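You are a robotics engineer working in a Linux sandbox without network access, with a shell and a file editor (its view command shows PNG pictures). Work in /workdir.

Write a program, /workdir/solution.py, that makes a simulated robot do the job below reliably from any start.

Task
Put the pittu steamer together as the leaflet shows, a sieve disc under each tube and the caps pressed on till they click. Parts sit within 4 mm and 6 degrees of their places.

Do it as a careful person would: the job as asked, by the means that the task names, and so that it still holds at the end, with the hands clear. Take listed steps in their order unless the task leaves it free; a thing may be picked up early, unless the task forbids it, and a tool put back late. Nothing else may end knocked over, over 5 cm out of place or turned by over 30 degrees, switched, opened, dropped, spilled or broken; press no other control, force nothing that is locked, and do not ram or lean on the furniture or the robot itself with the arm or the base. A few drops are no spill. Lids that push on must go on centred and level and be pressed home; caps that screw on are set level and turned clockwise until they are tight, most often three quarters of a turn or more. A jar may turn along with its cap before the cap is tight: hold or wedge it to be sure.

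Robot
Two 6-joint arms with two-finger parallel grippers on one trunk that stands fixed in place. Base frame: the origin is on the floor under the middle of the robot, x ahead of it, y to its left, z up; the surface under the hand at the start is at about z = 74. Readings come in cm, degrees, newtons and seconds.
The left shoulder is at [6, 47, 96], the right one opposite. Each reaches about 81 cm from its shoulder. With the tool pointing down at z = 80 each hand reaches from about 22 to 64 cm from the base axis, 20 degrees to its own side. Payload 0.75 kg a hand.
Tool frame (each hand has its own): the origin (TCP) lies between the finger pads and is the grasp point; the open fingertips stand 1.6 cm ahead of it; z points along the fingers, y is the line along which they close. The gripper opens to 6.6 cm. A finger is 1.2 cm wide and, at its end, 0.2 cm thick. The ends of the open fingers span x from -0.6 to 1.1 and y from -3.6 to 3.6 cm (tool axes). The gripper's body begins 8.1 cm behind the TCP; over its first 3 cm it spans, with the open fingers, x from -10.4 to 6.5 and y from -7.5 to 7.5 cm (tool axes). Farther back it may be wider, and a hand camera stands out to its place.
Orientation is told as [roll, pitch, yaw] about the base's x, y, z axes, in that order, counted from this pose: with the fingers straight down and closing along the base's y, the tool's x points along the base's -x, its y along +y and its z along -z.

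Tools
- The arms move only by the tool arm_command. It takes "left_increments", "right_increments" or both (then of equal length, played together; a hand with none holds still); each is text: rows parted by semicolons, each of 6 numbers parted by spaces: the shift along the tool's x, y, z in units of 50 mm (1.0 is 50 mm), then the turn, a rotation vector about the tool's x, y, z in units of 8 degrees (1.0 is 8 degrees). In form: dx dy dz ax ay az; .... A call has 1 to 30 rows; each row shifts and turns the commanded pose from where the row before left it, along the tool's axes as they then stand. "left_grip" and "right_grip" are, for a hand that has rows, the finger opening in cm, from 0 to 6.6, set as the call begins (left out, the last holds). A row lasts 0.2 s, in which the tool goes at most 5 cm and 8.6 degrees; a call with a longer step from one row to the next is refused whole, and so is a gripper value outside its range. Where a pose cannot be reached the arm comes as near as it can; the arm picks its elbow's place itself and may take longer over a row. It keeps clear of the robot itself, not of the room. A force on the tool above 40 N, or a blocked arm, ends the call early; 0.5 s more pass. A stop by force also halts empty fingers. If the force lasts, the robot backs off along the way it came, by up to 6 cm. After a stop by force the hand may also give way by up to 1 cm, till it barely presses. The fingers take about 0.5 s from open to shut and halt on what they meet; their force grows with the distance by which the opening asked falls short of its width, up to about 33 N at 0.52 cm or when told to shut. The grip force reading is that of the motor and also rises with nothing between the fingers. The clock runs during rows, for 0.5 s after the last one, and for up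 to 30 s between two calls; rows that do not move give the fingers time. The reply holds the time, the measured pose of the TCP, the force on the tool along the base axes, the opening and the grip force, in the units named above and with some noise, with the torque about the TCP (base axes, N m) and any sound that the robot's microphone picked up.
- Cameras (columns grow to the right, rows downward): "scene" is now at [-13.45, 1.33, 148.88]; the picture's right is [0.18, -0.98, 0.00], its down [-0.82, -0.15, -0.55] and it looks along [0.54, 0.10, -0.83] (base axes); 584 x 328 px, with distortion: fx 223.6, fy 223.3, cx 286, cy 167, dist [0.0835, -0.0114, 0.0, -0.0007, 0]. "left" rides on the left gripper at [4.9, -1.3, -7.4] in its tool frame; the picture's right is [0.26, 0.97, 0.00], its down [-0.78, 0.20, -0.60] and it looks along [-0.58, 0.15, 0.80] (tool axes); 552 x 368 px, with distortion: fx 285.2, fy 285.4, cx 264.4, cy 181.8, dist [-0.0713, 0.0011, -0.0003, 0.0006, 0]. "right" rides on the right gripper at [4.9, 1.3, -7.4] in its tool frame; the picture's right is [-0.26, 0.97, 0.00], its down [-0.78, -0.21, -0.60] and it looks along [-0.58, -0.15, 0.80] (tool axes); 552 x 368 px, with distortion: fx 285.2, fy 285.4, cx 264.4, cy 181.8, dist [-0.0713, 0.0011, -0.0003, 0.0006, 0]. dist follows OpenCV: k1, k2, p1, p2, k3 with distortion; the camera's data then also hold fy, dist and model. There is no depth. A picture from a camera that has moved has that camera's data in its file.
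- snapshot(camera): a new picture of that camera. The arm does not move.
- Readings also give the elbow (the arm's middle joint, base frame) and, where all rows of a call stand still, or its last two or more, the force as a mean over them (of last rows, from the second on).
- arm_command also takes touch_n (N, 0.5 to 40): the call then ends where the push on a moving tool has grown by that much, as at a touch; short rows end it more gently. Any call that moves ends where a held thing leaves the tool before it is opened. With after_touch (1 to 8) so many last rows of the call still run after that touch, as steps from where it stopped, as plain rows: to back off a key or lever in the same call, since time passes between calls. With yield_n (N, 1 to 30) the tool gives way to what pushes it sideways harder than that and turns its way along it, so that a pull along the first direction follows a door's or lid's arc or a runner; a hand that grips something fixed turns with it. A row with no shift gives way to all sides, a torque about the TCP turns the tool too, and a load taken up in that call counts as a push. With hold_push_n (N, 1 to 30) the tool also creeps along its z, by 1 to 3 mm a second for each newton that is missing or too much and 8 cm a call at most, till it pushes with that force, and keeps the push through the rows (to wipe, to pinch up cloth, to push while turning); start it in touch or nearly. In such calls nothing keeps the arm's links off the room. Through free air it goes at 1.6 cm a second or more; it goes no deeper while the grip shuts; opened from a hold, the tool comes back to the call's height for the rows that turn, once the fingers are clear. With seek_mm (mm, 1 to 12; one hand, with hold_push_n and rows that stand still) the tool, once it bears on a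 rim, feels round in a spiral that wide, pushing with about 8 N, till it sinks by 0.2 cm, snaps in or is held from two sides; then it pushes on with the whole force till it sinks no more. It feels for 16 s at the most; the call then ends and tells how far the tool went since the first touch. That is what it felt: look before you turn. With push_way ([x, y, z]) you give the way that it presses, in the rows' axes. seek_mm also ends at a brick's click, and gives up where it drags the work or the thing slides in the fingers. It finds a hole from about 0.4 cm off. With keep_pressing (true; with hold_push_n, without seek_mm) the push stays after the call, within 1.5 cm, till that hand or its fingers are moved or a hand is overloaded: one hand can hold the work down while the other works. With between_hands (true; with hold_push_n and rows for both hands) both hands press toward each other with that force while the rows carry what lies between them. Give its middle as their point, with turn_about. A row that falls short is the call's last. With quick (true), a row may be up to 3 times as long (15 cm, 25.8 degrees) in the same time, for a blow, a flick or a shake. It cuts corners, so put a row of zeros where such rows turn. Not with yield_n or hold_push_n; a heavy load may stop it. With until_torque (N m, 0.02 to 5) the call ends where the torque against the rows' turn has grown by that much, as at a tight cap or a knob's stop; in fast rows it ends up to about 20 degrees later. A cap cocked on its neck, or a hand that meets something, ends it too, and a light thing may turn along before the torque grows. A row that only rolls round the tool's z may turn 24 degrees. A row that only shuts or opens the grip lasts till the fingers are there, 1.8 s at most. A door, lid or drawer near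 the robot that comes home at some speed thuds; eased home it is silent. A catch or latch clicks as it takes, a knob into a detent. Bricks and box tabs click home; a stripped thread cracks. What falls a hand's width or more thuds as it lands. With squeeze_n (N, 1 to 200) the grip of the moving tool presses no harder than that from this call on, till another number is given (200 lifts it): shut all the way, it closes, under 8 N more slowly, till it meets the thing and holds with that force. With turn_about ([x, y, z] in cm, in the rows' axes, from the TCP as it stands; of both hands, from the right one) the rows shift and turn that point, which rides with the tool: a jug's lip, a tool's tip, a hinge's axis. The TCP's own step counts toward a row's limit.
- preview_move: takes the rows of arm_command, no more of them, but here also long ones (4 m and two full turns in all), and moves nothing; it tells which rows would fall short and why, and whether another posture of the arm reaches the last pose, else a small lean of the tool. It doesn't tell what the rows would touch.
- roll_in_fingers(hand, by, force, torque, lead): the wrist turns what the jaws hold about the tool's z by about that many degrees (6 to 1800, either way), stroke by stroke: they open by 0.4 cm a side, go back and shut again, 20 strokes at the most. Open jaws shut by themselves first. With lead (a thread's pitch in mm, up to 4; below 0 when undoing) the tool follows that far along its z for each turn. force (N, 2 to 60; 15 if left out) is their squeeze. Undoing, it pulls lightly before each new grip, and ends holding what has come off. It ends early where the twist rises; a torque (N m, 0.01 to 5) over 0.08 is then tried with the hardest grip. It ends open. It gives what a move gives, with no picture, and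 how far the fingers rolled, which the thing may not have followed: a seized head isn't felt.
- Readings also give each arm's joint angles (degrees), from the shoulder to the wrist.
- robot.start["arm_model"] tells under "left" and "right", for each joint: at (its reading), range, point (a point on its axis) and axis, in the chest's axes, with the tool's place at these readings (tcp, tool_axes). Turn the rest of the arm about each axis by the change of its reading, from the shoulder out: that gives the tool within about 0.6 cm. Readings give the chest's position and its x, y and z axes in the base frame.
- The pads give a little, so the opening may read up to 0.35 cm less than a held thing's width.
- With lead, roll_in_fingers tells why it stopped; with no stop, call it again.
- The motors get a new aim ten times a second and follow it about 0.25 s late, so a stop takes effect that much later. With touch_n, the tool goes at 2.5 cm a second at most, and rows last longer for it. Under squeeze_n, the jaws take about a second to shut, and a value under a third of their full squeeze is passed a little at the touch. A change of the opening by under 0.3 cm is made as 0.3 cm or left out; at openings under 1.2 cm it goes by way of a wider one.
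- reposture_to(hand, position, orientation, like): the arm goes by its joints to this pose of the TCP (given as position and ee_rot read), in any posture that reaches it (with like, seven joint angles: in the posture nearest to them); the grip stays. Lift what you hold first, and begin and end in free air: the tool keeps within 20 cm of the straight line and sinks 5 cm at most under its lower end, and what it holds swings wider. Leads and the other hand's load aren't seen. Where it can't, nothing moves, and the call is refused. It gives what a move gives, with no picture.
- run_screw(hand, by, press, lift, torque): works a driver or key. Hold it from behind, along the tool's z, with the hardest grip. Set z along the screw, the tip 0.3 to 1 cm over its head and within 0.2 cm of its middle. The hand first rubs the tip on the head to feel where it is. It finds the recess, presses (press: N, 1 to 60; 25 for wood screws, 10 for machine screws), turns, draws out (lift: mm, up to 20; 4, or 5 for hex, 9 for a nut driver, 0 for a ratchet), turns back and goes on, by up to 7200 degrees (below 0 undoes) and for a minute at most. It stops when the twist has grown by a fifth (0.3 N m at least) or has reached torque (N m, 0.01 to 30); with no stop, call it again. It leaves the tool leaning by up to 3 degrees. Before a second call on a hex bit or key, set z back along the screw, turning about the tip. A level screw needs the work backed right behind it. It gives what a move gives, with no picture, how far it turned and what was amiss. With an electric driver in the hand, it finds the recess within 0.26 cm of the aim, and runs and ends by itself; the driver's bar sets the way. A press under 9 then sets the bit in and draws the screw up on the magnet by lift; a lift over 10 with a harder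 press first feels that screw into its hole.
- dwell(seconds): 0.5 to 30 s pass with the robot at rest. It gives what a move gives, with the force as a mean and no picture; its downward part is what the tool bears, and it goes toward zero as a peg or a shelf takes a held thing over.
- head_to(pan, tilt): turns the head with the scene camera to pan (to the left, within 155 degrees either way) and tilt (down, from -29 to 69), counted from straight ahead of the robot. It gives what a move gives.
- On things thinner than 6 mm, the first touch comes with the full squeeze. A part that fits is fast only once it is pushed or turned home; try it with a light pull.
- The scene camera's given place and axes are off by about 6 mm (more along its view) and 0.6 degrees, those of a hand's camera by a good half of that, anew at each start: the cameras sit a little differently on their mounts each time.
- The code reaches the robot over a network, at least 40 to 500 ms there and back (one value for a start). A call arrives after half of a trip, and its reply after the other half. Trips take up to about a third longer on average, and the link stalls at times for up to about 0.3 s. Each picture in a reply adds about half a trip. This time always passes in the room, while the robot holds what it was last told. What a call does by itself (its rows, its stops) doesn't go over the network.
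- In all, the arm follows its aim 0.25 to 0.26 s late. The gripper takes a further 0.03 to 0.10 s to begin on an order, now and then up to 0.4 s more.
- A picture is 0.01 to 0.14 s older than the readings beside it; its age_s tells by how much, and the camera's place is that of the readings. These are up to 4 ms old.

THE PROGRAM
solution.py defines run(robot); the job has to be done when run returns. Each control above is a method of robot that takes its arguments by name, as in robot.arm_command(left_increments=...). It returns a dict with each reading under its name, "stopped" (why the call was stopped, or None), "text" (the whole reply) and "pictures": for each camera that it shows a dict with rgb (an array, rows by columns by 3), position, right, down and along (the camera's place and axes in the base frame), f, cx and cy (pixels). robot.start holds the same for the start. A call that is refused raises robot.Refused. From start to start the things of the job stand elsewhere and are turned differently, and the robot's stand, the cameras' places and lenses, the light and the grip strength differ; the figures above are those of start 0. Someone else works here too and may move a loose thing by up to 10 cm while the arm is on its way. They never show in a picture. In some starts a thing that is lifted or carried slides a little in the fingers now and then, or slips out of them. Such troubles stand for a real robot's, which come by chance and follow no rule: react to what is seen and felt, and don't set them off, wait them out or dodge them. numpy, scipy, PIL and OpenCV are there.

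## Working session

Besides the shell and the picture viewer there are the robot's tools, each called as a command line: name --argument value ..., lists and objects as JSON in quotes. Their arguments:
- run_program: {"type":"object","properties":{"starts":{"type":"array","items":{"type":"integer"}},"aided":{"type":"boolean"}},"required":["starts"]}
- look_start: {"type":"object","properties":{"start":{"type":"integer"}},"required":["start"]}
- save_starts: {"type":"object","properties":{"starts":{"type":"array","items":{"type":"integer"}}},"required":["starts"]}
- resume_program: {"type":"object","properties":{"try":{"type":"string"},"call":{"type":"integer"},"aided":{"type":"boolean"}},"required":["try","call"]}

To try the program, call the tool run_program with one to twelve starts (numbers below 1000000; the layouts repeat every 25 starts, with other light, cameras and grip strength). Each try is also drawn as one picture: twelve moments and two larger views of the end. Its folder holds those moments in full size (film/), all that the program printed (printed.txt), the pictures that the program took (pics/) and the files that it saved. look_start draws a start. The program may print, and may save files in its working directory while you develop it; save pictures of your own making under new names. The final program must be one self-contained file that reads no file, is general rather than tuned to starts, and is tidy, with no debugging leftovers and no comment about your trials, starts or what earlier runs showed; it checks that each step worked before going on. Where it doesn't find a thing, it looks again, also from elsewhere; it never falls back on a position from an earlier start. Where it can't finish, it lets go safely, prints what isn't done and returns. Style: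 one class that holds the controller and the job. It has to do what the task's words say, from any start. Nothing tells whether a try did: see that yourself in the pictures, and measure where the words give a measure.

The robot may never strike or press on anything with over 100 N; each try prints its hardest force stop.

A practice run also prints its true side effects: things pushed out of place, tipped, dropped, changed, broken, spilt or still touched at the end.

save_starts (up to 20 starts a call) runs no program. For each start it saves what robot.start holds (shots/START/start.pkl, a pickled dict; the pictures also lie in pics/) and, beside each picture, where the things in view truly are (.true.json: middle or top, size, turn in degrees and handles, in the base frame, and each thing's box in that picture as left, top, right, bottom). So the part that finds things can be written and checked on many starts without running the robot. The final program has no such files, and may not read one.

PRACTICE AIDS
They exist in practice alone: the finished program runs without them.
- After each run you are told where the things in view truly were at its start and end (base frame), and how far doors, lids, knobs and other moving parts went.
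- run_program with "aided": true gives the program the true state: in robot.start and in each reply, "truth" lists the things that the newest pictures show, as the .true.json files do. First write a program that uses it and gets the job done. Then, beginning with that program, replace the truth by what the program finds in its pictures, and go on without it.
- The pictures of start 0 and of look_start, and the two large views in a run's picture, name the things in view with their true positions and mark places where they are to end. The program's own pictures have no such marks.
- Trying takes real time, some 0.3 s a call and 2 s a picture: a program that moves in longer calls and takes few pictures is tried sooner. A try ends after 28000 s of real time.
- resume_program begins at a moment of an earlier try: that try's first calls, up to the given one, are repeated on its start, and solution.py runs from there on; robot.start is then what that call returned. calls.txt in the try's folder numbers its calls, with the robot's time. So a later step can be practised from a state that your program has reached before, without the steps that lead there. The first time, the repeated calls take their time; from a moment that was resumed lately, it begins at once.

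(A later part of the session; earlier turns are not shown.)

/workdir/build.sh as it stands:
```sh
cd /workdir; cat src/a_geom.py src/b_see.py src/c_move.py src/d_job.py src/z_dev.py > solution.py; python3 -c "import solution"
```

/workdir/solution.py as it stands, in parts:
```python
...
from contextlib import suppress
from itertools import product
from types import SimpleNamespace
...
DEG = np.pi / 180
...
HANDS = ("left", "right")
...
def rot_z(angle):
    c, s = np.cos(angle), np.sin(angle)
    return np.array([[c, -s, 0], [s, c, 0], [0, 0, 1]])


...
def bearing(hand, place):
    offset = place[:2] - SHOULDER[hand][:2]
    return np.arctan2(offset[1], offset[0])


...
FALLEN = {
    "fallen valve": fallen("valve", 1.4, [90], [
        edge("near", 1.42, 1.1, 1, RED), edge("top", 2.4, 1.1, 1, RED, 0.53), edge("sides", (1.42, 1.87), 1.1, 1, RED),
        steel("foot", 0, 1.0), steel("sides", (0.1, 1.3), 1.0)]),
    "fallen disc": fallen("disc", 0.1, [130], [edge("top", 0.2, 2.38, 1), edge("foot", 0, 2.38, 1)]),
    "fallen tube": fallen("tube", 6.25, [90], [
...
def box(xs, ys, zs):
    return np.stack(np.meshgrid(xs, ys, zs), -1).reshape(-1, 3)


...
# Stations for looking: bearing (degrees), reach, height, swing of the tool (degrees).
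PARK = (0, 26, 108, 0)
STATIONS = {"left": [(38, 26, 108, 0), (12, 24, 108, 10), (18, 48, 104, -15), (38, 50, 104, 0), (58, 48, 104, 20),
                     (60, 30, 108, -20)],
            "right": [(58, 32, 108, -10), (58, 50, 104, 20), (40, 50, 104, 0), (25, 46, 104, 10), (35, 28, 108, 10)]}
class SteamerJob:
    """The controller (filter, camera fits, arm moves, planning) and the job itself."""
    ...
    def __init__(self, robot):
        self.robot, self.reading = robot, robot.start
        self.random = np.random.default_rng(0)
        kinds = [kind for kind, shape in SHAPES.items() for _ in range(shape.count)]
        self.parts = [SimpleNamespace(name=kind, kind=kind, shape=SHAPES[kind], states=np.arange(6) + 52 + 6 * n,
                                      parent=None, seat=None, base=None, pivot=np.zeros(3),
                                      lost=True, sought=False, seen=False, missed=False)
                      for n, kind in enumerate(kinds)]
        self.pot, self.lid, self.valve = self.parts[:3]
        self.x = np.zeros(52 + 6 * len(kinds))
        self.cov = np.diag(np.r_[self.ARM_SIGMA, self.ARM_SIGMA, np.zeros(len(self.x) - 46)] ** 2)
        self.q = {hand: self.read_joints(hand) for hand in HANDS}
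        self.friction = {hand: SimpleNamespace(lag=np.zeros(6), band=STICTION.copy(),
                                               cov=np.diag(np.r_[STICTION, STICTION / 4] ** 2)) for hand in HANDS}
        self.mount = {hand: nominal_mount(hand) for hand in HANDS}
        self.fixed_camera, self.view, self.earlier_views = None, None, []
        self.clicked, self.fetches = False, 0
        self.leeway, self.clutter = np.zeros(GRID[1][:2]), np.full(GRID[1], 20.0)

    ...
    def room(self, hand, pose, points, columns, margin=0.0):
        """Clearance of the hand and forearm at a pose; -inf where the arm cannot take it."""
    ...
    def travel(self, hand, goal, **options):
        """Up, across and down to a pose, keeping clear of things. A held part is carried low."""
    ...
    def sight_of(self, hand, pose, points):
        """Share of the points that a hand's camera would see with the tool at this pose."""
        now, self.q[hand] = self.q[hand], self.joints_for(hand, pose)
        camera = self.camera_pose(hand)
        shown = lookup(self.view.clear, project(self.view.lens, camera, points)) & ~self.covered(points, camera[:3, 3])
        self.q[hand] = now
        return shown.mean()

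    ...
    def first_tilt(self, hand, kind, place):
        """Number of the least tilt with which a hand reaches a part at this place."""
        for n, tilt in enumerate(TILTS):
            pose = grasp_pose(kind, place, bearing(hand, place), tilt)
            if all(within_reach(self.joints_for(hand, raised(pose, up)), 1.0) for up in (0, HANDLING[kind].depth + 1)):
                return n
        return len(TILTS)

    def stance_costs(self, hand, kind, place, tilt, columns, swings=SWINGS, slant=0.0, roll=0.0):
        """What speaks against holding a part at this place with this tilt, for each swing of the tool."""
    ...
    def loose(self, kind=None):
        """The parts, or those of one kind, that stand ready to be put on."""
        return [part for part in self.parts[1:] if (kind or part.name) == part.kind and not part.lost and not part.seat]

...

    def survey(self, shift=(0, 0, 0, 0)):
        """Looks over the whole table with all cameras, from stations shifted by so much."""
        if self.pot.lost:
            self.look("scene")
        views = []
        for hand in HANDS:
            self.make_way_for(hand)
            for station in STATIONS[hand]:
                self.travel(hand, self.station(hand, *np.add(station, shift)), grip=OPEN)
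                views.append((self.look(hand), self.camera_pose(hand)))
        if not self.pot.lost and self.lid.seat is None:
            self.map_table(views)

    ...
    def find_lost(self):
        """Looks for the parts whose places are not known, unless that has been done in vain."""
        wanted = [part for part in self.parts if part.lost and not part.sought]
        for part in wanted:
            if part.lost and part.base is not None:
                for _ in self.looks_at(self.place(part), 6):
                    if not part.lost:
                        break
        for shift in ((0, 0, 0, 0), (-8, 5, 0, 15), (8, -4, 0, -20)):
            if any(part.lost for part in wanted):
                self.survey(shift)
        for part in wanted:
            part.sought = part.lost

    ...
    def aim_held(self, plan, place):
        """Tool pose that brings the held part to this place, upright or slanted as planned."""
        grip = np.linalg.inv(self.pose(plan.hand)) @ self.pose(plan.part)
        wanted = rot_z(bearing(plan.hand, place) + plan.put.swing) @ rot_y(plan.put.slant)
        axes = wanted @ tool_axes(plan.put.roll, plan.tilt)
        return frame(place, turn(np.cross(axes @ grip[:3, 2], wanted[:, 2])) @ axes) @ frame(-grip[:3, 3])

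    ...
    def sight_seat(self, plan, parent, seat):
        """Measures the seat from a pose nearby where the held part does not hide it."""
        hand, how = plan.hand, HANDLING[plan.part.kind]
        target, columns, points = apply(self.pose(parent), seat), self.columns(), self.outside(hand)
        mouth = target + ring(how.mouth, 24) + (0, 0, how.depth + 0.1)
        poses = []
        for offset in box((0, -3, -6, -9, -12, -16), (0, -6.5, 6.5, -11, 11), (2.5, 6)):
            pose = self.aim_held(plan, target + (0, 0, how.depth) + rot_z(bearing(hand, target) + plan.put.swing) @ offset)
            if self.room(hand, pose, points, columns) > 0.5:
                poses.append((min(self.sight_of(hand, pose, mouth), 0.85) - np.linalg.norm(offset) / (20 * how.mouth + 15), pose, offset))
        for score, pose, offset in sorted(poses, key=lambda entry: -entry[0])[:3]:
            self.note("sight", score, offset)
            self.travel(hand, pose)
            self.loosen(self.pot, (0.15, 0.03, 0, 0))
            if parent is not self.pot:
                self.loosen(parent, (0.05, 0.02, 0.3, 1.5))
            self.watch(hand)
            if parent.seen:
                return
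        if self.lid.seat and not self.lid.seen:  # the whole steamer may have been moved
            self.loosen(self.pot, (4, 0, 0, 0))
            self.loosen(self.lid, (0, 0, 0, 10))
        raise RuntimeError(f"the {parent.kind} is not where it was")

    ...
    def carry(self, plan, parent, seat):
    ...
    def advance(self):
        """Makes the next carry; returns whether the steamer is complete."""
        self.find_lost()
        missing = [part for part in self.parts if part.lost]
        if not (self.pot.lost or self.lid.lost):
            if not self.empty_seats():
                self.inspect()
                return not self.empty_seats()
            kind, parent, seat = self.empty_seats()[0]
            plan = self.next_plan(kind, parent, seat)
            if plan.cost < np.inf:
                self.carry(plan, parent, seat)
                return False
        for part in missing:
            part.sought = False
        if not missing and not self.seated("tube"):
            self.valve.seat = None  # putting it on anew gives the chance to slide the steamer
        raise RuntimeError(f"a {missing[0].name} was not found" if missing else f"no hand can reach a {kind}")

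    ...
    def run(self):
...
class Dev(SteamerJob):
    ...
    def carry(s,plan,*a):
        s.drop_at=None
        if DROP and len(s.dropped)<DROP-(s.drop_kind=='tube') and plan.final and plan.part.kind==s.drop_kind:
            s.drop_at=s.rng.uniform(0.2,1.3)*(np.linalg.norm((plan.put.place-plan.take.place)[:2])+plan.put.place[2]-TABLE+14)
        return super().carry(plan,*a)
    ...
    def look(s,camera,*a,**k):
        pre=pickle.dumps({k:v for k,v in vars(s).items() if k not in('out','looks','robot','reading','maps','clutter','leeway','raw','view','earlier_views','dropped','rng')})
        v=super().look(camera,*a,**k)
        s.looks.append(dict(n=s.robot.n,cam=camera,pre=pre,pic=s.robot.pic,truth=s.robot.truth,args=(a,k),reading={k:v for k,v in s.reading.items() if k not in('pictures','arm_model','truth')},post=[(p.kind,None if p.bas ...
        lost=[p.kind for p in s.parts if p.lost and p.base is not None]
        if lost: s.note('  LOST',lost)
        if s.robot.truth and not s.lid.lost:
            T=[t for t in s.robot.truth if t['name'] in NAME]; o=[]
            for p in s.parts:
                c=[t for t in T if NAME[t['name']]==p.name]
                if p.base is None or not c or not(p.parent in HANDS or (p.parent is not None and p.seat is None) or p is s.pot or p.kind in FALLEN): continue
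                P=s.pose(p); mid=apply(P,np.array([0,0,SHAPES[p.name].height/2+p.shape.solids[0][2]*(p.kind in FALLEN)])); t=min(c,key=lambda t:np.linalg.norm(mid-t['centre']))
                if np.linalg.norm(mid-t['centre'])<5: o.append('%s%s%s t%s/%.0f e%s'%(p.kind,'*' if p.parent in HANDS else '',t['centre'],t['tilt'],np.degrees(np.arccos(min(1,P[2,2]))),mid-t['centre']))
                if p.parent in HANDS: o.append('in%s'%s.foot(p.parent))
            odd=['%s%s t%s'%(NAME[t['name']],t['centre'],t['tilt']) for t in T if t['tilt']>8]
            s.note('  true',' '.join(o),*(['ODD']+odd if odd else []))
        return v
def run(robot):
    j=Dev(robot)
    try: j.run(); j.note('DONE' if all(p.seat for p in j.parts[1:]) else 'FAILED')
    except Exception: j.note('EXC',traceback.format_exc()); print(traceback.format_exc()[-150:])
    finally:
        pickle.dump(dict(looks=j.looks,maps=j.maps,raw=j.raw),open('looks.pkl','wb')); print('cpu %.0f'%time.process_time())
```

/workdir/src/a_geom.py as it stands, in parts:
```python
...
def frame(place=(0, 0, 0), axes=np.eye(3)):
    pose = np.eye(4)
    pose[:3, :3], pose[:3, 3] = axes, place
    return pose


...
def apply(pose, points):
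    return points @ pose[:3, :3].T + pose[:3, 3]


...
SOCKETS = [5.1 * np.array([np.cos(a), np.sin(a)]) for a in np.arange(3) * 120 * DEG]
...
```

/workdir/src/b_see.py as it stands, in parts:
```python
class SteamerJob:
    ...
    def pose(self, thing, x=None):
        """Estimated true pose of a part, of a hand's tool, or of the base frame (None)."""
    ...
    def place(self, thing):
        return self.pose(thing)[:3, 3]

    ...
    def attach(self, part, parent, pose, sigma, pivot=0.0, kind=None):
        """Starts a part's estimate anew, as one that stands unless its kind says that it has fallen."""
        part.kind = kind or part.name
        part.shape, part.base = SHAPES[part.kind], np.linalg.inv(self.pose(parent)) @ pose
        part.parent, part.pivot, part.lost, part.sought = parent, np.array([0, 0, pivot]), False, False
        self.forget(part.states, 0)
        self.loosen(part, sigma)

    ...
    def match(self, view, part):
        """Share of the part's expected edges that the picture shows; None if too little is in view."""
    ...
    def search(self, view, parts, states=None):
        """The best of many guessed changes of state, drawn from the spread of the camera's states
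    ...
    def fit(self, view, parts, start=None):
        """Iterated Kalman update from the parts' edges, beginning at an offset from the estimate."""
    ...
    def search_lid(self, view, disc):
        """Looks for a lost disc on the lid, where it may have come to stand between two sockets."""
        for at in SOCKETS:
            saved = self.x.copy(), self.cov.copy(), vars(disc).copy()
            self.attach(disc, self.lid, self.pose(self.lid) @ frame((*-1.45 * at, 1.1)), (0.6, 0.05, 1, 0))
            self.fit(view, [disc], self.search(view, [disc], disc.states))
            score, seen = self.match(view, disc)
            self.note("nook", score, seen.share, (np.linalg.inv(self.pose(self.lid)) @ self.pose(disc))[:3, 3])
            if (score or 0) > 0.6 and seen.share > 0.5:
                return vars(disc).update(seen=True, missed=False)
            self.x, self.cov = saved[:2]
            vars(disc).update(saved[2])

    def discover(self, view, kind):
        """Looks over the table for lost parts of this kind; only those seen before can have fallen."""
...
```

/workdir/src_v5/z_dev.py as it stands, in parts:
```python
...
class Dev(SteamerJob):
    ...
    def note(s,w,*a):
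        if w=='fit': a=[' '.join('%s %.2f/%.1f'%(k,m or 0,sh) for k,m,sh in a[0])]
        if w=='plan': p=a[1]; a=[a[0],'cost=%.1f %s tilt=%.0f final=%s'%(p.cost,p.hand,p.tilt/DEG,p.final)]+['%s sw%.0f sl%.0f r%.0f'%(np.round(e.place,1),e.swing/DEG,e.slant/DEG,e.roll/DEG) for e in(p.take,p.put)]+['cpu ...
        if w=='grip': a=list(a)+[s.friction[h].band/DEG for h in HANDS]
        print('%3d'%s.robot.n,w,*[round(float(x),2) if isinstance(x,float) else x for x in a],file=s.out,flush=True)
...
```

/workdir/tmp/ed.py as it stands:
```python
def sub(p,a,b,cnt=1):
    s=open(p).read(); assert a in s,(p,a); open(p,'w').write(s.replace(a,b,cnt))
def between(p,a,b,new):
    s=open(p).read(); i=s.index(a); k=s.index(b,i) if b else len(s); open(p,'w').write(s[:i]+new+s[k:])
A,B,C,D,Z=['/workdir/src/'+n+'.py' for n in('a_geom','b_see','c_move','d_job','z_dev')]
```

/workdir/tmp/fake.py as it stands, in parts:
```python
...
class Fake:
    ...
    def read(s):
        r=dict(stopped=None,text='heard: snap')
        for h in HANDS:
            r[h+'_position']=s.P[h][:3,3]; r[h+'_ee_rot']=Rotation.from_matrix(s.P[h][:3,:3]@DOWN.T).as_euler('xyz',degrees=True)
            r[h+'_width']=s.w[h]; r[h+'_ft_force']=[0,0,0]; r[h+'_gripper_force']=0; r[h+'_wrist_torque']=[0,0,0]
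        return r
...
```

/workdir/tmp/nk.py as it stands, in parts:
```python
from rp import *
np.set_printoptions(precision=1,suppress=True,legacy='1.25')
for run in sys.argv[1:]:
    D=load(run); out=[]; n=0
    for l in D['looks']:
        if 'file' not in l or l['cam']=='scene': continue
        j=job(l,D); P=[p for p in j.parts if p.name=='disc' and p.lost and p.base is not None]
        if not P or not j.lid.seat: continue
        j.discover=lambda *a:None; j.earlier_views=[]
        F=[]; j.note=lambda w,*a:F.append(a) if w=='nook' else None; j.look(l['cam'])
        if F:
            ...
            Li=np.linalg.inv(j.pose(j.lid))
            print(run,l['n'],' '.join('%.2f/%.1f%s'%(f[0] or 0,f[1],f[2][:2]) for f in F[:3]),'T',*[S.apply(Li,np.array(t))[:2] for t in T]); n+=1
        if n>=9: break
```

View /workdir/tmp/v.png

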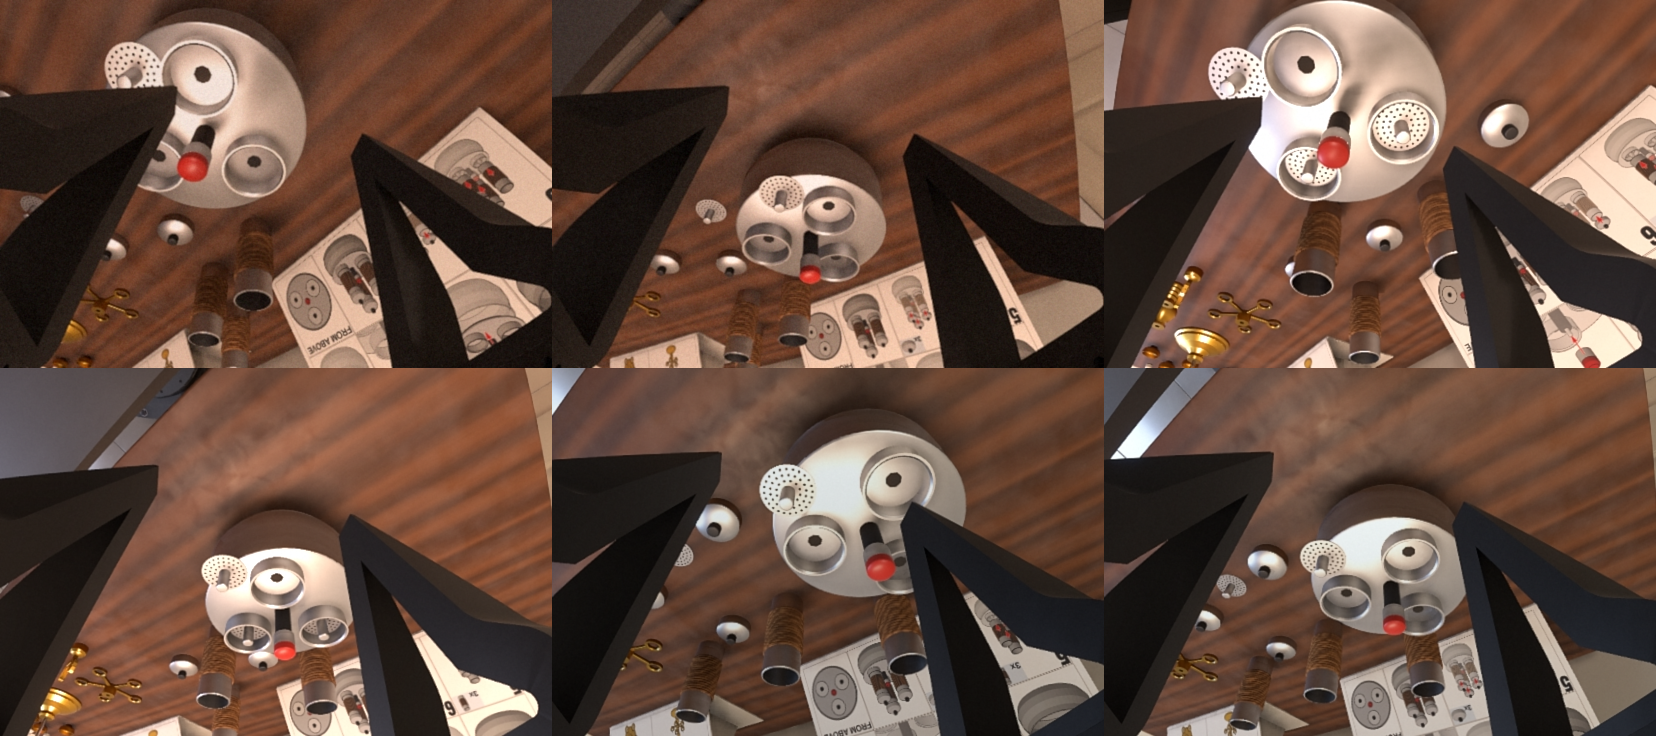

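```bash
cd /workdir && cat > tmp/e31.py <<'EOF'
from ed import *
sub(B,"frame((*-1.45 * at, 1.1)), (0.6, 0.05, 1, 0))","frame((*-1.55 * at, 1.1)), (1.2, 0.05, 1, 0))")
sub(B,"if (score or 0) > 0.6 and seen.share > 0.5:","if (score or 0) > 0.7 and seen.share > 0.5:")
EOF
PYTHONPATH=tmp python3 tmp/e31.py && sh build.sh && cd tmp && sed -i 's/if n>=9: break/if n>=14: break/' nk.py && timeout 550 python3 nk.py 020_start77 020_start91 020_start87 020_start85 | cut -c1-130
```

```text
020_start77 127 0.41/0.7[-3.1  1. ] 0.24/0.9[ 1.9 -6.2] 0.56/0.4[5.4 0.2] T
020_start77 129 0.20/0.9[-6.3 -1.3] 0.30/0.6[ 2.9 -5.6] 0.44/0.4[2.9 5.5] T
020_start77 131 0.47/0.5[-3.6 -4.3] 0.32/0.9[ 5.1 -4.1] 0.35/0.9[2.6 5.8] T
020_start77 133 0.35/0.8[-6.5  0.1] 0.32/1.0[ 2.3 -6.1] 0.62/0.5[0.6 6.7] T
020_start77 151 0.30/0.5[-3.2  1.1] 0.73/1.0[ 2.  -6.9] T [ 3.  -7.5]
020_start77 153 0.30/0.9[-6.3 -1.6] 0.97/0.5[ 2.1 -6.8] 0.26/0.7[2.8 5.8] T [ 3.  -7.5]
020_start77 155 0.00/0.0[-7.9 -0. ] 0.83/0.8[ 2.1 -6.8] T [ 3.  -7.5]
020_start77 157 0.38/0.8[-6.4  0.4] 0.88/0.9[ 2.1 -6.9] T [ 3.  -7.5]
020_start77 160 0.37/0.8[-6.4 -1.6] 0.90/0.9[ 2.1 -6.9] T [ 3.  -7.5]
020_start77 165 0.00/0.0[-7.9  0. ] 0.00/0.0[ 4.  -6.8] 0.00/0.0[4.  6.8] T [ 3.  -7.5]
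020_start77 167 0.34/0.9[-6.2  1.7] 0.00/0.1[ 3.9 -7.2] 0.39/0.9[1.3 6.3] T [ 3.  -7.5]
020_start77 169 0.25/0.7[-5.4  3.2] 0.76/0.6[ 1.9 -7.1] T [ 3.  -7.5]
020_start77 172 0.61/0.4[-2.7 -3.4] 0.86/1.0[ 2.1 -6.9] T [ 3.  -7.5]
020_start77 175 0.70/0.4[-6.8  2.5] 0.85/0.9[ 2.2 -6.9] T [ 3.  -7.5]
020_start91 180 0.00/0.0[-7.9  0. ] 0.31/0.6[-1.3 -6.1] 0.33/1.0[2.4 6.1] T [-2.3  4.7] [-2.4 -4. ]
020_start91 222 0.60/0.4[-6.1 -1.6] 0.28/0.9[ 6.6 -0.9] 0.59/1.0[6.6 5.2] T [6.7 5.5] [-2.3  4.7] [-2.5 -4. ]
020_start91 224 0.78/0.3[-3.4 -3.6] 1.00/0.7[-2.6 -4.4] T [6.7 5.5] [-2.3  4.7] [-2.5 -4. ]
020_start91 226 0.69/0.3[-5.1  3.8] 0.77/0.5[ 4.6 -1.8] 0.79/0.8[6.6 5.1] T [6.7 5.5] [-2.3  4.7] [-2.5 -4. ]
020_start91 228 0.61/0.3[-6.5 -0.6] 0.52/0.7[-0.8 -3.2] 0.89/0.9[6.6 5.2] T [6.7 5.5] [-2.3  4.7] [-2.5 -4. ]
020_start91 231 0.89/0.9[-12.    2.7] T [6.7 5.5] [-2.3  4.7] [-2.5 -4. ]
020_start91 238 0.91/1.0[-2.6 -4.4] T [6.7 5.5] [-2.3  4.7] [-2.5 -4. ]
020_start91 240 0.95/0.6[-2.6  4.3] T [6.8 5.5] [-2.3  4.7] [-2.5 -4. ]
020_start91 243 0.75/0.4[-6.4 -1.8] 0.34/0.8[ 0.4 -6.4] 0.97/1.0[6.6 5.2] T [6.8 5.5] [-2.3  4.7] [-2.5 -4. ]
020_start91 246 0.62/1.0[-8.5 -3.5] 0.48/0.6[ 2.7 -5.9] 0.55/0.9[2.2 6.4] T [6.8 5.5] [-2.3  4.7] [-2.5 -4. ]
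020_start91 249 0.91/0.5[-9.3 -6.2] 0.78/0.4[-1.1 -5.2] 0.94/1.0[6.7 5.2] T [6.7 5.5] [-2.3  4.7] [-2.5 -4. ]
020_start91 251 0.00/0.0[-7.9 -0. ] 0.00/0.0[ 4.  -6.8] 0.86/0.9[6.7 5.2] T [6.7 5.5] [-2.3  4.7] [-2.5 -4. ]
020_start91 256 0.72/1.0[-10.4  -2.4] T [6.7 5.5] [-2.3  4.7] [-2.5 -4. ]
020_start91 259 0.87/0.9[-13.1   1.8] T [6.7 5.5] [-2.3  4.7] [-2.5 -4. ]
020_start87 104 0.39/0.4[-6.4 -0.9] 0.61/1.0[ 6.1 -5.4] 0.28/0.8[3.1 5.4] T [ 6.3 -5.6]
020_start87 106 0.25/0.9[-6.2  1.7] 1.00/0.6[ 6.1 -5.4] T [ 6.3 -5.6]
020_start87 108 0.50/0.4[-4.2 -4. ] 0.95/0.8[ 6.1 -5.4] T [ 6.3 -5.6]
020_start87 110 0.33/0.4[-6.1  0.3] 0.79/0.9[ 6.1 -5.4] T [ 6.3 -5.6]
020_start87 113 0.41/0.8[-5.7  3. ] 0.76/0.7[ 6.1 -5.5] T [ 6.3 -5.6]
020_start87 115 0.00/0.3[-6.4  1.2] 0.00/0.0[ 4.  -6.8] 0.00/0.0[4.  6.8] T [ 6.3 -5.6]
020_start87 118 0.00/0.0[-7.9 -0. ] 0.00/0.0[ 4.  -6.8] 0.00/0.0[4.  6.8] T [ 6.3 -5.6]
020_start87 120 0.31/0.9[-6.2  1.7] 0.72/0.3[ 6.8 -7.1] 0.27/0.9[2.6 5.9] T [ 6.3 -5.6]
020_start87 122 0.23/0.6[-3.9  0.7] 0.53/1.0[ 6.1 -5.4] 0.30/0.9[ 0.3 10.8] T [ 6.3 -5.6]
020_start87 125 0.45/0.9[-6.4  0.6] 0.85/1.0[ 6.1 -5.4] T [ 6.3 -5.6]
020_start87 128 0.75/0.5[-5.7 -4.3] 0.97/0.9[ 6.1 -5.4] T [ 6.3 -5.6]
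020_start87 131 0.61/0.6[-5.8  2.6] 0.95/1.0[ 6.1 -5.4] T [ 6.3 -5.6]
020_start87 133 0.00/0.0[-7.9  0. ] 0.95/0.6[ 6.1 -5.4] T [ 6.3 -5.6]
020_start87 138 0.00/0.3[-7.7 -0.1] 0.00/0.0[ 4.  -6.8] 0.36/0.9[4.2 5.1] T [ 6.3 -5.6]
020_start85 166 0.28/0.8[-6.4  0.2] 0.27/0.8[ 5.2 -4.1] 0.70/0.4[4.5 4.5] T [-1.3  4.4]
020_start85 168 0.23/0.4[-3.2  0.1] 0.15/0.7[ 4.4 -4.8] 0.30/0.9[0.1 6.4] T [-1.3  4.4]
020_start85 170 0.49/0.6[-5.2 -3.7] 0.30/0.9[ 4.5 -4.9] 0.00/0.0[4.  6.8] T [-1.3  4.4]
020_start85 172 0.46/0.4[-5.5 -3.5] 0.33/1.0[ 4.2 -5.2] 0.33/0.5[3.3 5.7] T [-1.3  4.4]
020_start85 175 0.63/0.5[-3.2  5.6] 0.38/0.9[ 4.3 -4.9] 0.73/0.4[-0.1  4.4] T [-1.3  4.4]
020_start85 177 0.74/0.6[-3.1  4. ] T [-1.3  4.4]
020_start85 182 0.00/0.0[-7.9  0. ] 0.00/0.0[ 4.  -6.8] 0.38/0.9[-0.5  6.4] T [-1.3  4.4]
020_start85 184 0.00/0.0[-7.9 -0. ] 0.00/0.0[ 4.  -6.8] 0.38/0.4[2.1 6.1] T [-1.3  4.4]
020_start85 187 0.53/0.4[-6.4 -0.6] 0.33/0.8[ 5.1 -4.3] 0.69/0.5[5.2 1. ] T [-1.3  4.4]
020_start85 190 0.00/0.0[-7.9 -0. ] 0.00/0.0[ 4.  -6.8] 0.40/0.9[2.8 5.9] T [-1.3  4.4]
020_start85 193 0.83/0.4[-4.6  4.7] 0.39/0.8[ 4.3 -5. ] 0.33/0.8[4.4 5. ] T [-1.3  4.4]
020_start85 203 0.89/0.6[-2.5  4.5] T [-1.4  4.4]
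020_start85 205 0.52/0.5[-6.5  1.3] 0.36/0.7[ 1.7 -6.3] 0.00/0.0[4.  6.8] T [-1.4  4.4]
020_start85 255 0.62/0.5[-3.8  5. ] 0.00/0.0[ 4.  -6.8] 0.36/0.5[2.3 6.2] T [-1.4  4.3]
```

```bash
cd /workdir/tmp && timeout 550 python3 ft.py 016_start1 020_start75 020_start81 | cut -c1-900
```

```text
016_start1 ([47.0, -1.1, 75.7], 157.0) 3.6s 433d39:- 0.00 | 436d41:- 0.00 | 439d38:Fcap 0.87 [47.4 -0.7] h-78 t137 | 442d43:Fcap 0.97 [47.4 -0.6] h-88 t138 | 445d57:Fcap 0.92 [47.6 -0.6] h-8 t137 | 448:- 0.00 | 451:- 0.00 | 454:- 0.00 | 457d41:- 0.00 | 460d56:Fcap 1.00 [47.6 -0.5] h1 t137 | 465d54:Fcap 0.82 [47.5 -0.5] h-46 t136 | 468d40:Fcap 0.93 [47.5 -0.6] h-51 t136 | 471:- 0.58
020_start75 ([30.4, -4.5, 75.7], 136.0) 6.0s 364:- 0.00 | 366:- 0.00 | 368:- 0.00 | 370d35:- 0.00 | 374:- 0.54 | 376:- 0.00 | 379:- 0.00 | 381d46:- 0.00 | 383d40:- 0.00 | 386:- 0.00 | 389d43:Fcap 0.73 [32.2 -8.8] h-173 t137 | 414d14:- 0.00 | 417d35:- 0.00
020_start81 [] 1.3s 346d37:- 0.00 | 348d37:- 0.00 | 350d36:Fcap 0.88 [36.2 -7. ] h-92 t137 | 367:cap 0.98 [ 36.3 -14.6] h-86 t0 | 453d37:- 0.00 | 455:- 0.00 | 457:- 0.00 | 459d39:Fcap 0.89 [31.1 10.2] h171 t137 | 476d14:- 0.00 | 482d39:- 0.48 | 499:- 0.00 | 502:cap 1.00 [ 32.  -14.1] h-72 t0
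```

```bash
cd /workdir && cat > tmp/e32.py <<'EOF'
from ed import *
between(B,"    def search_lid(self","    def discover(",'''    def search_lid(self, view, disc):
        """Looks for a lost disc on the lid, where it may have come to stand between two sockets."""
        for at in SOCKETS:
            saved = self.x.copy(), self.cov.copy(), vars(disc).copy()
            self.attach(disc, self.lid, self.pose(self.lid) @ frame((*-1.55 * at, 1.1)), (1.2, 0.05, 1, 0))
            self.fit(view, [disc], self.search(view, [disc], disc.states))
            score, seen = self.match(view, disc)
            spot = apply(np.linalg.inv(self.pose(self.lid)), self.place(disc))[:2]
            self.note("nook", score, seen.share, spot)
            if (score or 0) > 0.75 and seen.share > 0.55 and np.hypot(*spot) < 9 and min(np.hypot(*(SOCKETS - spot).T)) > 5:
                return vars(disc).update(seen=True, missed=False)
            self.x, self.cov = saved[:2]
            vars(disc).update(saved[2])

''')
EOF
PYTHONPATH=tmp python3 tmp/e32.py && sh build.sh; grep -E "DROP|try fallen|plan fallen|ODD" runs/020_start75/log.txt | cut -c1-170 | awk '$1>355 && $1<420' | head -30
```

```text
364 try fallen cap [54.28 33.77 76.4 ] [ 0.53  0.43 -0.73] 0
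364   true pot[42.8, 12.3, 78.4] t0/0 e[ 0.88 -0.28 -0.01] ODD cap[30.7, -8.7, 75.7] t137
366 try fallen cap [61.88 63.21 76.73] [-0.96  0.26  0.  ] 0
366   true pot[42.8, 12.3, 78.4] t0/0 e[ 0.88 -0.27 -0.02] ODD cap[30.7, -8.7, 75.7] t137
368 try fallen cap [81.23 31.1  76.73] [0.71 0.71 0.  ] 0
368   true pot[42.8, 12.3, 78.4] t0/0 e[ 0.88 -0.27 -0.02] ODD cap[30.7, -8.7, 75.7] t137
370 try fallen cap [42.83 23.08 76.73] [ 0.9  -0.43  0.  ] 0
370   true pot[42.8, 12.3, 78.4] t0/0 e[ 0.88 -0.27 -0.02] ODD cap[30.7, -8.7, 75.7] t137
374 try fallen cap [19.22  1.2  76.73] [1.   0.07 0.  ] 0.59
374   true pot[42.8, 12.3, 78.4] t0/0 e[ 0.88 -0.27 -0.02] ODD cap[30.7, -8.7, 75.7] t137
376 try fallen cap [67.9  44.88 76.73] [0.02 1.   0.  ] 0
376   true pot[42.8, 12.3, 78.4] t0/0 e[ 0.88 -0.27 -0.02] ODD cap[30.7, -8.7, 75.7] t137
379 try fallen cap [80.68 17.11 76.73] [ 0.23 -0.97  0.  ] 0
379   true pot[42.8, 12.3, 78.4] t0/0 e[ 0.88 -0.27 -0.02] ODD cap[30.7, -8.7, 75.7] t137
381 try fallen cap [32.22 -8.64 76.73] [ 0.2  -0.98  0.  ] 0
381   true pot[42.8, 12.3, 78.4] t0/0 e[ 0.88 -0.27 -0.02] ODD cap[30.7, -8.7, 75.7] t137
383 try fallen cap [ 44.2  -55.79  76.73] [-0.94 -0.35  0.  ] 0
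383   true pot[42.8, 12.3, 78.4] t0/0 e[ 0.89 -0.27 -0.02] ODD cap[30.7, -8.7, 75.7] t137
386 try fallen cap [64.12  8.31 76.73] [-0.95  0.3   0.  ] 0
386   true pot[42.8, 12.3, 78.4] t0/0 e[ 0.9  -0.27 -0.02] ODD cap[30.7, -8.7, 75.7] t137
389 try fallen cap [31.85 -8.7  76.73] [-0.92 -0.4   0.  ] 0.72
389   true pot[42.8, 12.3, 78.4] t0/0 e[ 0.92 -0.25 -0.02] fallen cap[30.7, -8.7, 75.7] t137/138 e[ 0.81 -0.3  -0.03] ODD cap[30.7, -8.7, 75.7] t137
392   true pot[42.8, 12.3, 78.4] t0/0 e[ 0.92 -0.25 -0.02] fallen cap[30.7, -8.7, 75.7] t137/138 e[ 0.82 -0.3  -0.03] ODD cap[30.7, -8.7, 75.7] t137
394   true pot[42.8, 12.3, 78.4] t0/0 e[ 0.92 -0.25 -0.02] fallen cap[30.7, -8.7, 75.7] t137/138 e[ 0.82 -0.31 -0.03] ODD cap[30.7, -8.7, 75.7] t137
396   true pot[42.8, 12.3, 78.4] t0/0 e[ 0.92 -0.25 -0.02] fallen cap[30.7, -8.7, 75.7] t137/138 e[ 0.82 -0.31 -0.03] ODD cap[30.7, -8.7, 75.7] t137
399   true pot[42.8, 12.3, 78.4] t0/0 e[ 0.92 -0.25 -0.02] fallen cap[30.7, -8.7, 75.7] t137/138 e[ 0.82 -0.31 -0.03] ODD cap[30.7, -8.7, 75.7] t137
399 plan fallen cap cost=37.4 right tilt=-138 final=False [32.2 -8.9 76.4] sw-49 sl-138 r0 [32.  -4.  76.7] sw30 sl-138 r0 cpu 415
402   true pot[42.8, 12.3, 78.4] t0/0 e[ 0.92 -0.25 -0.02] fallen cap[30.7, -8.7, 75.7] t137/137 e[ 0.83 -0.29 -0.02] ODD cap[30.7, -8.7, 75.7] t137
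404   true pot[42.8, 12.3, 78.4] t0/0 e[ 0.92 -0.25 -0.02] fallen cap[30.7, -8.7, 75.7] t137/137 e[ 0.84 -0.31 -0.02] ODD cap[30.7, -8.7, 75.7] t137
408   true pot[42.8, 12.3, 78.4] t0/0 e[ 0.92 -0.25 -0.02] fallen cap*[30.8, -8.5, 78.0] t137/137 e[ 0.81 -0.27 -0.03] in[0.35 0.01 1.05] ODD cap[30.8, -8.5, 78.0] t137
```

```bash
cd /workdir && cat > tmp/e33.py <<'EOF'
from ed import *
sub(A,"PARK = (0, 26, 108, 0)\n","PARK = (0, 26, 108, 0)\nSHIFTS = [(0, 0, 0, 0), (-8, 5, 0, 15), (8, -4, 0, -20), (-5, -3, 0, -25), (5, 5, 0, 25)]  # from survey to survey\n")
sub(A,"from itertools import product","from itertools import cycle, product")
sub(B,"        self.clicked, self.fetches = False, 0\n","        self.clicked, self.fetches, self.shifts = False, 0, cycle(SHIFTS)\n")
sub(D,"def survey(self, shift=(0, 0, 0, 0)):","def survey(self, shift):")
sub(D,'''        for shift in ((0, 0, 0, 0), (-8, 5, 0, 15), (8, -4, 0, -20)):
            if any(part.lost for part in wanted):
                self.survey(shift)
''','''        for _ in range(2 if self.lid.seat else 3):
            if any(part.lost for part in wanted):
                self.survey(next(self.shifts))
''')
sub(D,'''                self.carry(plan, parent, seat)
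                return False
''','''                self.carry(plan, parent, seat)
                return False
            for part in self.loose(kind):
                part.lost = part.parent is None  # to be looked for anew
''')
sub(Z,"DROP=3;","DROP=0;")
sub(Z,"'dropped','rng')","'dropped','rng','shifts')")
EOF
PYTHONPATH=tmp python3 tmp/e33.py && sh build.sh && cat > final.py <<'EOF'
import ast,re,sys
src=''.join(open('/workdir/src/%s.py'%n).read() for n in('a_geom','b_see','c_move','d_job'))
out=[l for l in src.split('\n') if not l.lstrip().startswith('self.note(') and not l.rstrip().endswith('# dev')]
text='\n'.join(out).rstrip('\n')+'\n\n\ndef run(robot):\n    SteamerJob(robot).run()\n'
tree=ast.parse(text); open('/workdir/solution.py','w').write(text)
print(len(text.split('\n')),'lines; long:',[(n+1,len(l)) for n,l in enumerate(text.split('\n')) if len(l)>120])
words=re.findall(r'\w+',text)
defs=[n.name for n in ast.walk(tree) if isinstance(n,ast.FunctionDef)]+[t.id for n in tree.body if isinstance(n,ast.Assign) for t in n.targets if isinstance(t,ast.Name)]+[a.asname or a.name for n in tree.body if isinstance(n,(ast.Import,ast.ImportFrom)) for a in n.names]
print('unused:',[d for d in defs if words.count(d)<2])
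for f in ast.walk(tree):
    if isinstance(f,ast.FunctionDef):
        st={n.id for n in ast.walk(f) if isinstance(n,ast.Name) and isinstance(n.ctx,ast.Store)}|{a.arg for a in f.args.args}
        ld={n.id for n in ast.walk(f) if isinstance(n,ast.Name) and isinstance(n.ctx,ast.Load)}
        if st-ld-{'_','self'}: print('unused local',f.name,st-ld-{'_','self'})
print('dev words:',[w for w in('note','truth','pickle','dev') if w in words])
EOF
python3 final.py; python3 -c "import solution"
```

```text
1634 lines; long: [(710, 122), (798, 123), (811, 124), (960, 126), (1139, 126), (1169, 121), (1174, 121), (1238, 124), (1433, 123), (1435, 138)]
unused: ['__init__']
unused local sight_seat {'score'}
dev words: []
```

```bash
cd /workdir && awk 'length>120 {print NR": "$0}' solution.py
```

```text
710:                 weight = seen.weight * np.clip((contrast - 0.02) / 0.1, 0, 1) / (1 + (3 * offset / reach) ** 2) / 1.5 ** 2
798:             results.append((np.mean(scores) if len(scores) > (kind in FALLEN) else 0, self.x, self.cov, vars(part).copy()))
811:             if (score or 0) > 0.75 and seen.share > 0.55 and np.hypot(*spot) < 9 and min(np.hypot(*(SOCKETS - spot).T)) > 5:
960:             if part.base is not None and not part.sought and part.parent not in HANDS and not any(part is p for p in without):
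1139:                     options.append((crowding + max(takes[hand], tilts[hand] / 2) + second / 2, crowding, spot, hand, builder))
1169:                 cost = take + crowding + abs(tilt - way * slant) / (30 * DEG) + 3 * np.sin(slant) + 30 * (slant == lying)
1174:                     costs += self.stance_costs(hand, kind, place, way * (lying - 40 * DEG), columns, swings, way * slant)
1238:             cost = 2 + np.linalg.norm(shift) / 3 + min(self.first_tilt(h, "tube", way[-1] + (0, 0, 9.4)) for h in HANDS) / 2
1433:             pose = self.aim_held(plan, target + (0, 0, how.depth) + rot_z(bearing(hand, target) + plan.put.swing) @ offset)
1435:                 poses.append((min(self.sight_of(hand, pose, mouth), 0.85) - np.linalg.norm(offset) / (20 * how.mouth + 15), pose, offset))
```

```bash
cd /workdir && cat > tmp/e34.py <<'EOF'
from ed import *
sub(B,'''                weight = seen.weight * np.clip((contrast - 0.02) / 0.1, 0, 1) / (1 + (3 * offset / reach) ** 2) / 1.5 ** 2
''','''                variance = 1.5 ** 2 * (1 + (3 * offset / reach) ** 2)
                weight = seen.weight * np.clip((contrast - 0.02) / 0.1, 0, 1) / variance
''')
sub(B,'''            results.append((np.mean(scores) if len(scores) > (kind in FALLEN) else 0, self.x, self.cov, vars(part).copy()))
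''','''            score = np.mean(scores) if len(scores) > (kind in FALLEN) else 0
            results.append((score, self.x, self.cov, vars(part).copy()))
''')
sub(B,'''            if (score or 0) > 0.75 and seen.share > 0.55 and np.hypot(*spot) < 9 and min(np.hypot(*(SOCKETS - spot).T)) > 5:
''','''            between_sockets = np.hypot(*spot) < 9 and np.hypot(*(SOCKETS - spot).T).min() > 5
            if between_sockets and (score or 0) > 0.75 and seen.share > 0.55:
''')
sub(C,'''            if part.base is not None and not part.sought and part.parent not in HANDS and not any(part is p for p in without):
''','''            standing = part.base is not None and not part.sought and part.parent not in HANDS
            if standing and not any(part is other for other in without):
''')
sub(C,'''                    options.append((crowding + max(takes[hand], tilts[hand] / 2) + second / 2, crowding, spot, hand, builder))
''','''                    bound = crowding + max(takes[hand], tilts[hand] / 2) + second / 2
                    options.append((bound, crowding, spot, hand, builder))
''')
sub(C,'''                cost = take + crowding + abs(tilt - way * slant) / (30 * DEG) + 3 * np.sin(slant) + 30 * (slant == lying)
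                if cost >= best.cost or abs(tilt - way * slant) > 76 * DEG or (slant == lying and room < 4):
                    continue
                costs = cost + self.stance_costs(hand, kind, place, tilt, columns, swings, way * slant)
                if slant == lying:
                    costs += self.stance_costs(hand, kind, place, way * (lying - 40 * DEG), columns, swings, way * slant)
''','''                end_lean, still_lying = abs(tilt - way * slant), slant == lying
                cost = take + crowding + end_lean / (30 * DEG) + 3 * np.sin(slant) + 30 * still_lying
                if cost >= best.cost or end_lean > 76 * DEG or (still_lying and room < 4):
                    continue
                tilts = [tilt, way * (lying - 40 * DEG)] if still_lying else [tilt]
                costs = cost + sum(self.stance_costs(hand, kind, place, t, columns, swings, way * slant) for t in tilts)
''')
sub(C,'''            cost = 2 + np.linalg.norm(shift) / 3 + min(self.first_tilt(h, "tube", way[-1] + (0, 0, 9.4)) for h in HANDS) / 2
''','''            lean = min(self.first_tilt(builder, "tube", way[-1] + (0, 0, 9.4)) for builder in HANDS)
            cost = 2 + np.linalg.norm(shift) / 3 + lean / 2
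''')
between(D,"        poses = []\n        for offset in box(","            self.travel(hand, pose)\n",'''        axes, poses = rot_z(bearing(hand, target) + plan.put.swing), []
        for offset in box((0, -3, -6, -9, -12, -16), (0, -6.5, 6.5, -11, 11), (2.5, 6)):
            pose = self.aim_held(plan, target + (0, 0, how.depth) + axes @ offset)
            if self.room(hand, pose, points, columns) > 0.5:
                detour = np.linalg.norm(offset) / (20 * how.mouth + 15)
                poses.append((detour - min(self.sight_of(hand, pose, mouth), 0.85), pose))
        for _, pose in sorted(poses, key=lambda entry: entry[0])[:3]:
''')
EOF
PYTHONPATH=tmp python3 tmp/e34.py && python3 final.py && python3 -c "import solution" && sed -n '/def sight_seat/,/def insert/p' solution.py
```

```text
1641 lines; long: []
unused: ['__init__']
dev words: []
    def sight_seat(self, plan, parent, seat):
        """Measures the seat from a pose nearby where the held part does not hide it."""
        hand, how = plan.hand, HANDLING[plan.part.kind]
        target, columns, points = apply(self.pose(parent), seat), self.columns(), self.outside(hand)
        mouth = target + ring(how.mouth, 24) + (0, 0, how.depth + 0.1)
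        axes, poses = rot_z(bearing(hand, target) + plan.put.swing), []
        for offset in box((0, -3, -6, -9, -12, -16), (0, -6.5, 6.5, -11, 11), (2.5, 6)):
            pose = self.aim_held(plan, target + (0, 0, how.depth) + axes @ offset)
            if self.room(hand, pose, points, columns) > 0.5:
                detour = np.linalg.norm(offset) / (20 * how.mouth + 15)
                poses.append((detour - min(self.sight_of(hand, pose, mouth), 0.85), pose))
        for _, pose in sorted(poses, key=lambda entry: entry[0])[:3]:
            self.travel(hand, pose)
            self.loosen(self.pot, (0.15, 0.03, 0, 0))
            if parent is not self.pot:
                self.loosen(parent, (0.05, 0.02, 0.3, 1.5))
            self.watch(hand)
            if parent.seen:
                return
        if self.lid.seat and not self.lid.seen:  # the whole steamer may have been moved
            self.loosen(self.pot, (4, 0, 0, 0))
            self.loosen(self.lid, (0, 0, 0, 10))
        raise RuntimeError(f"the {parent.kind} is not where it was")

    def insert(self, plan, parent, seat):
```

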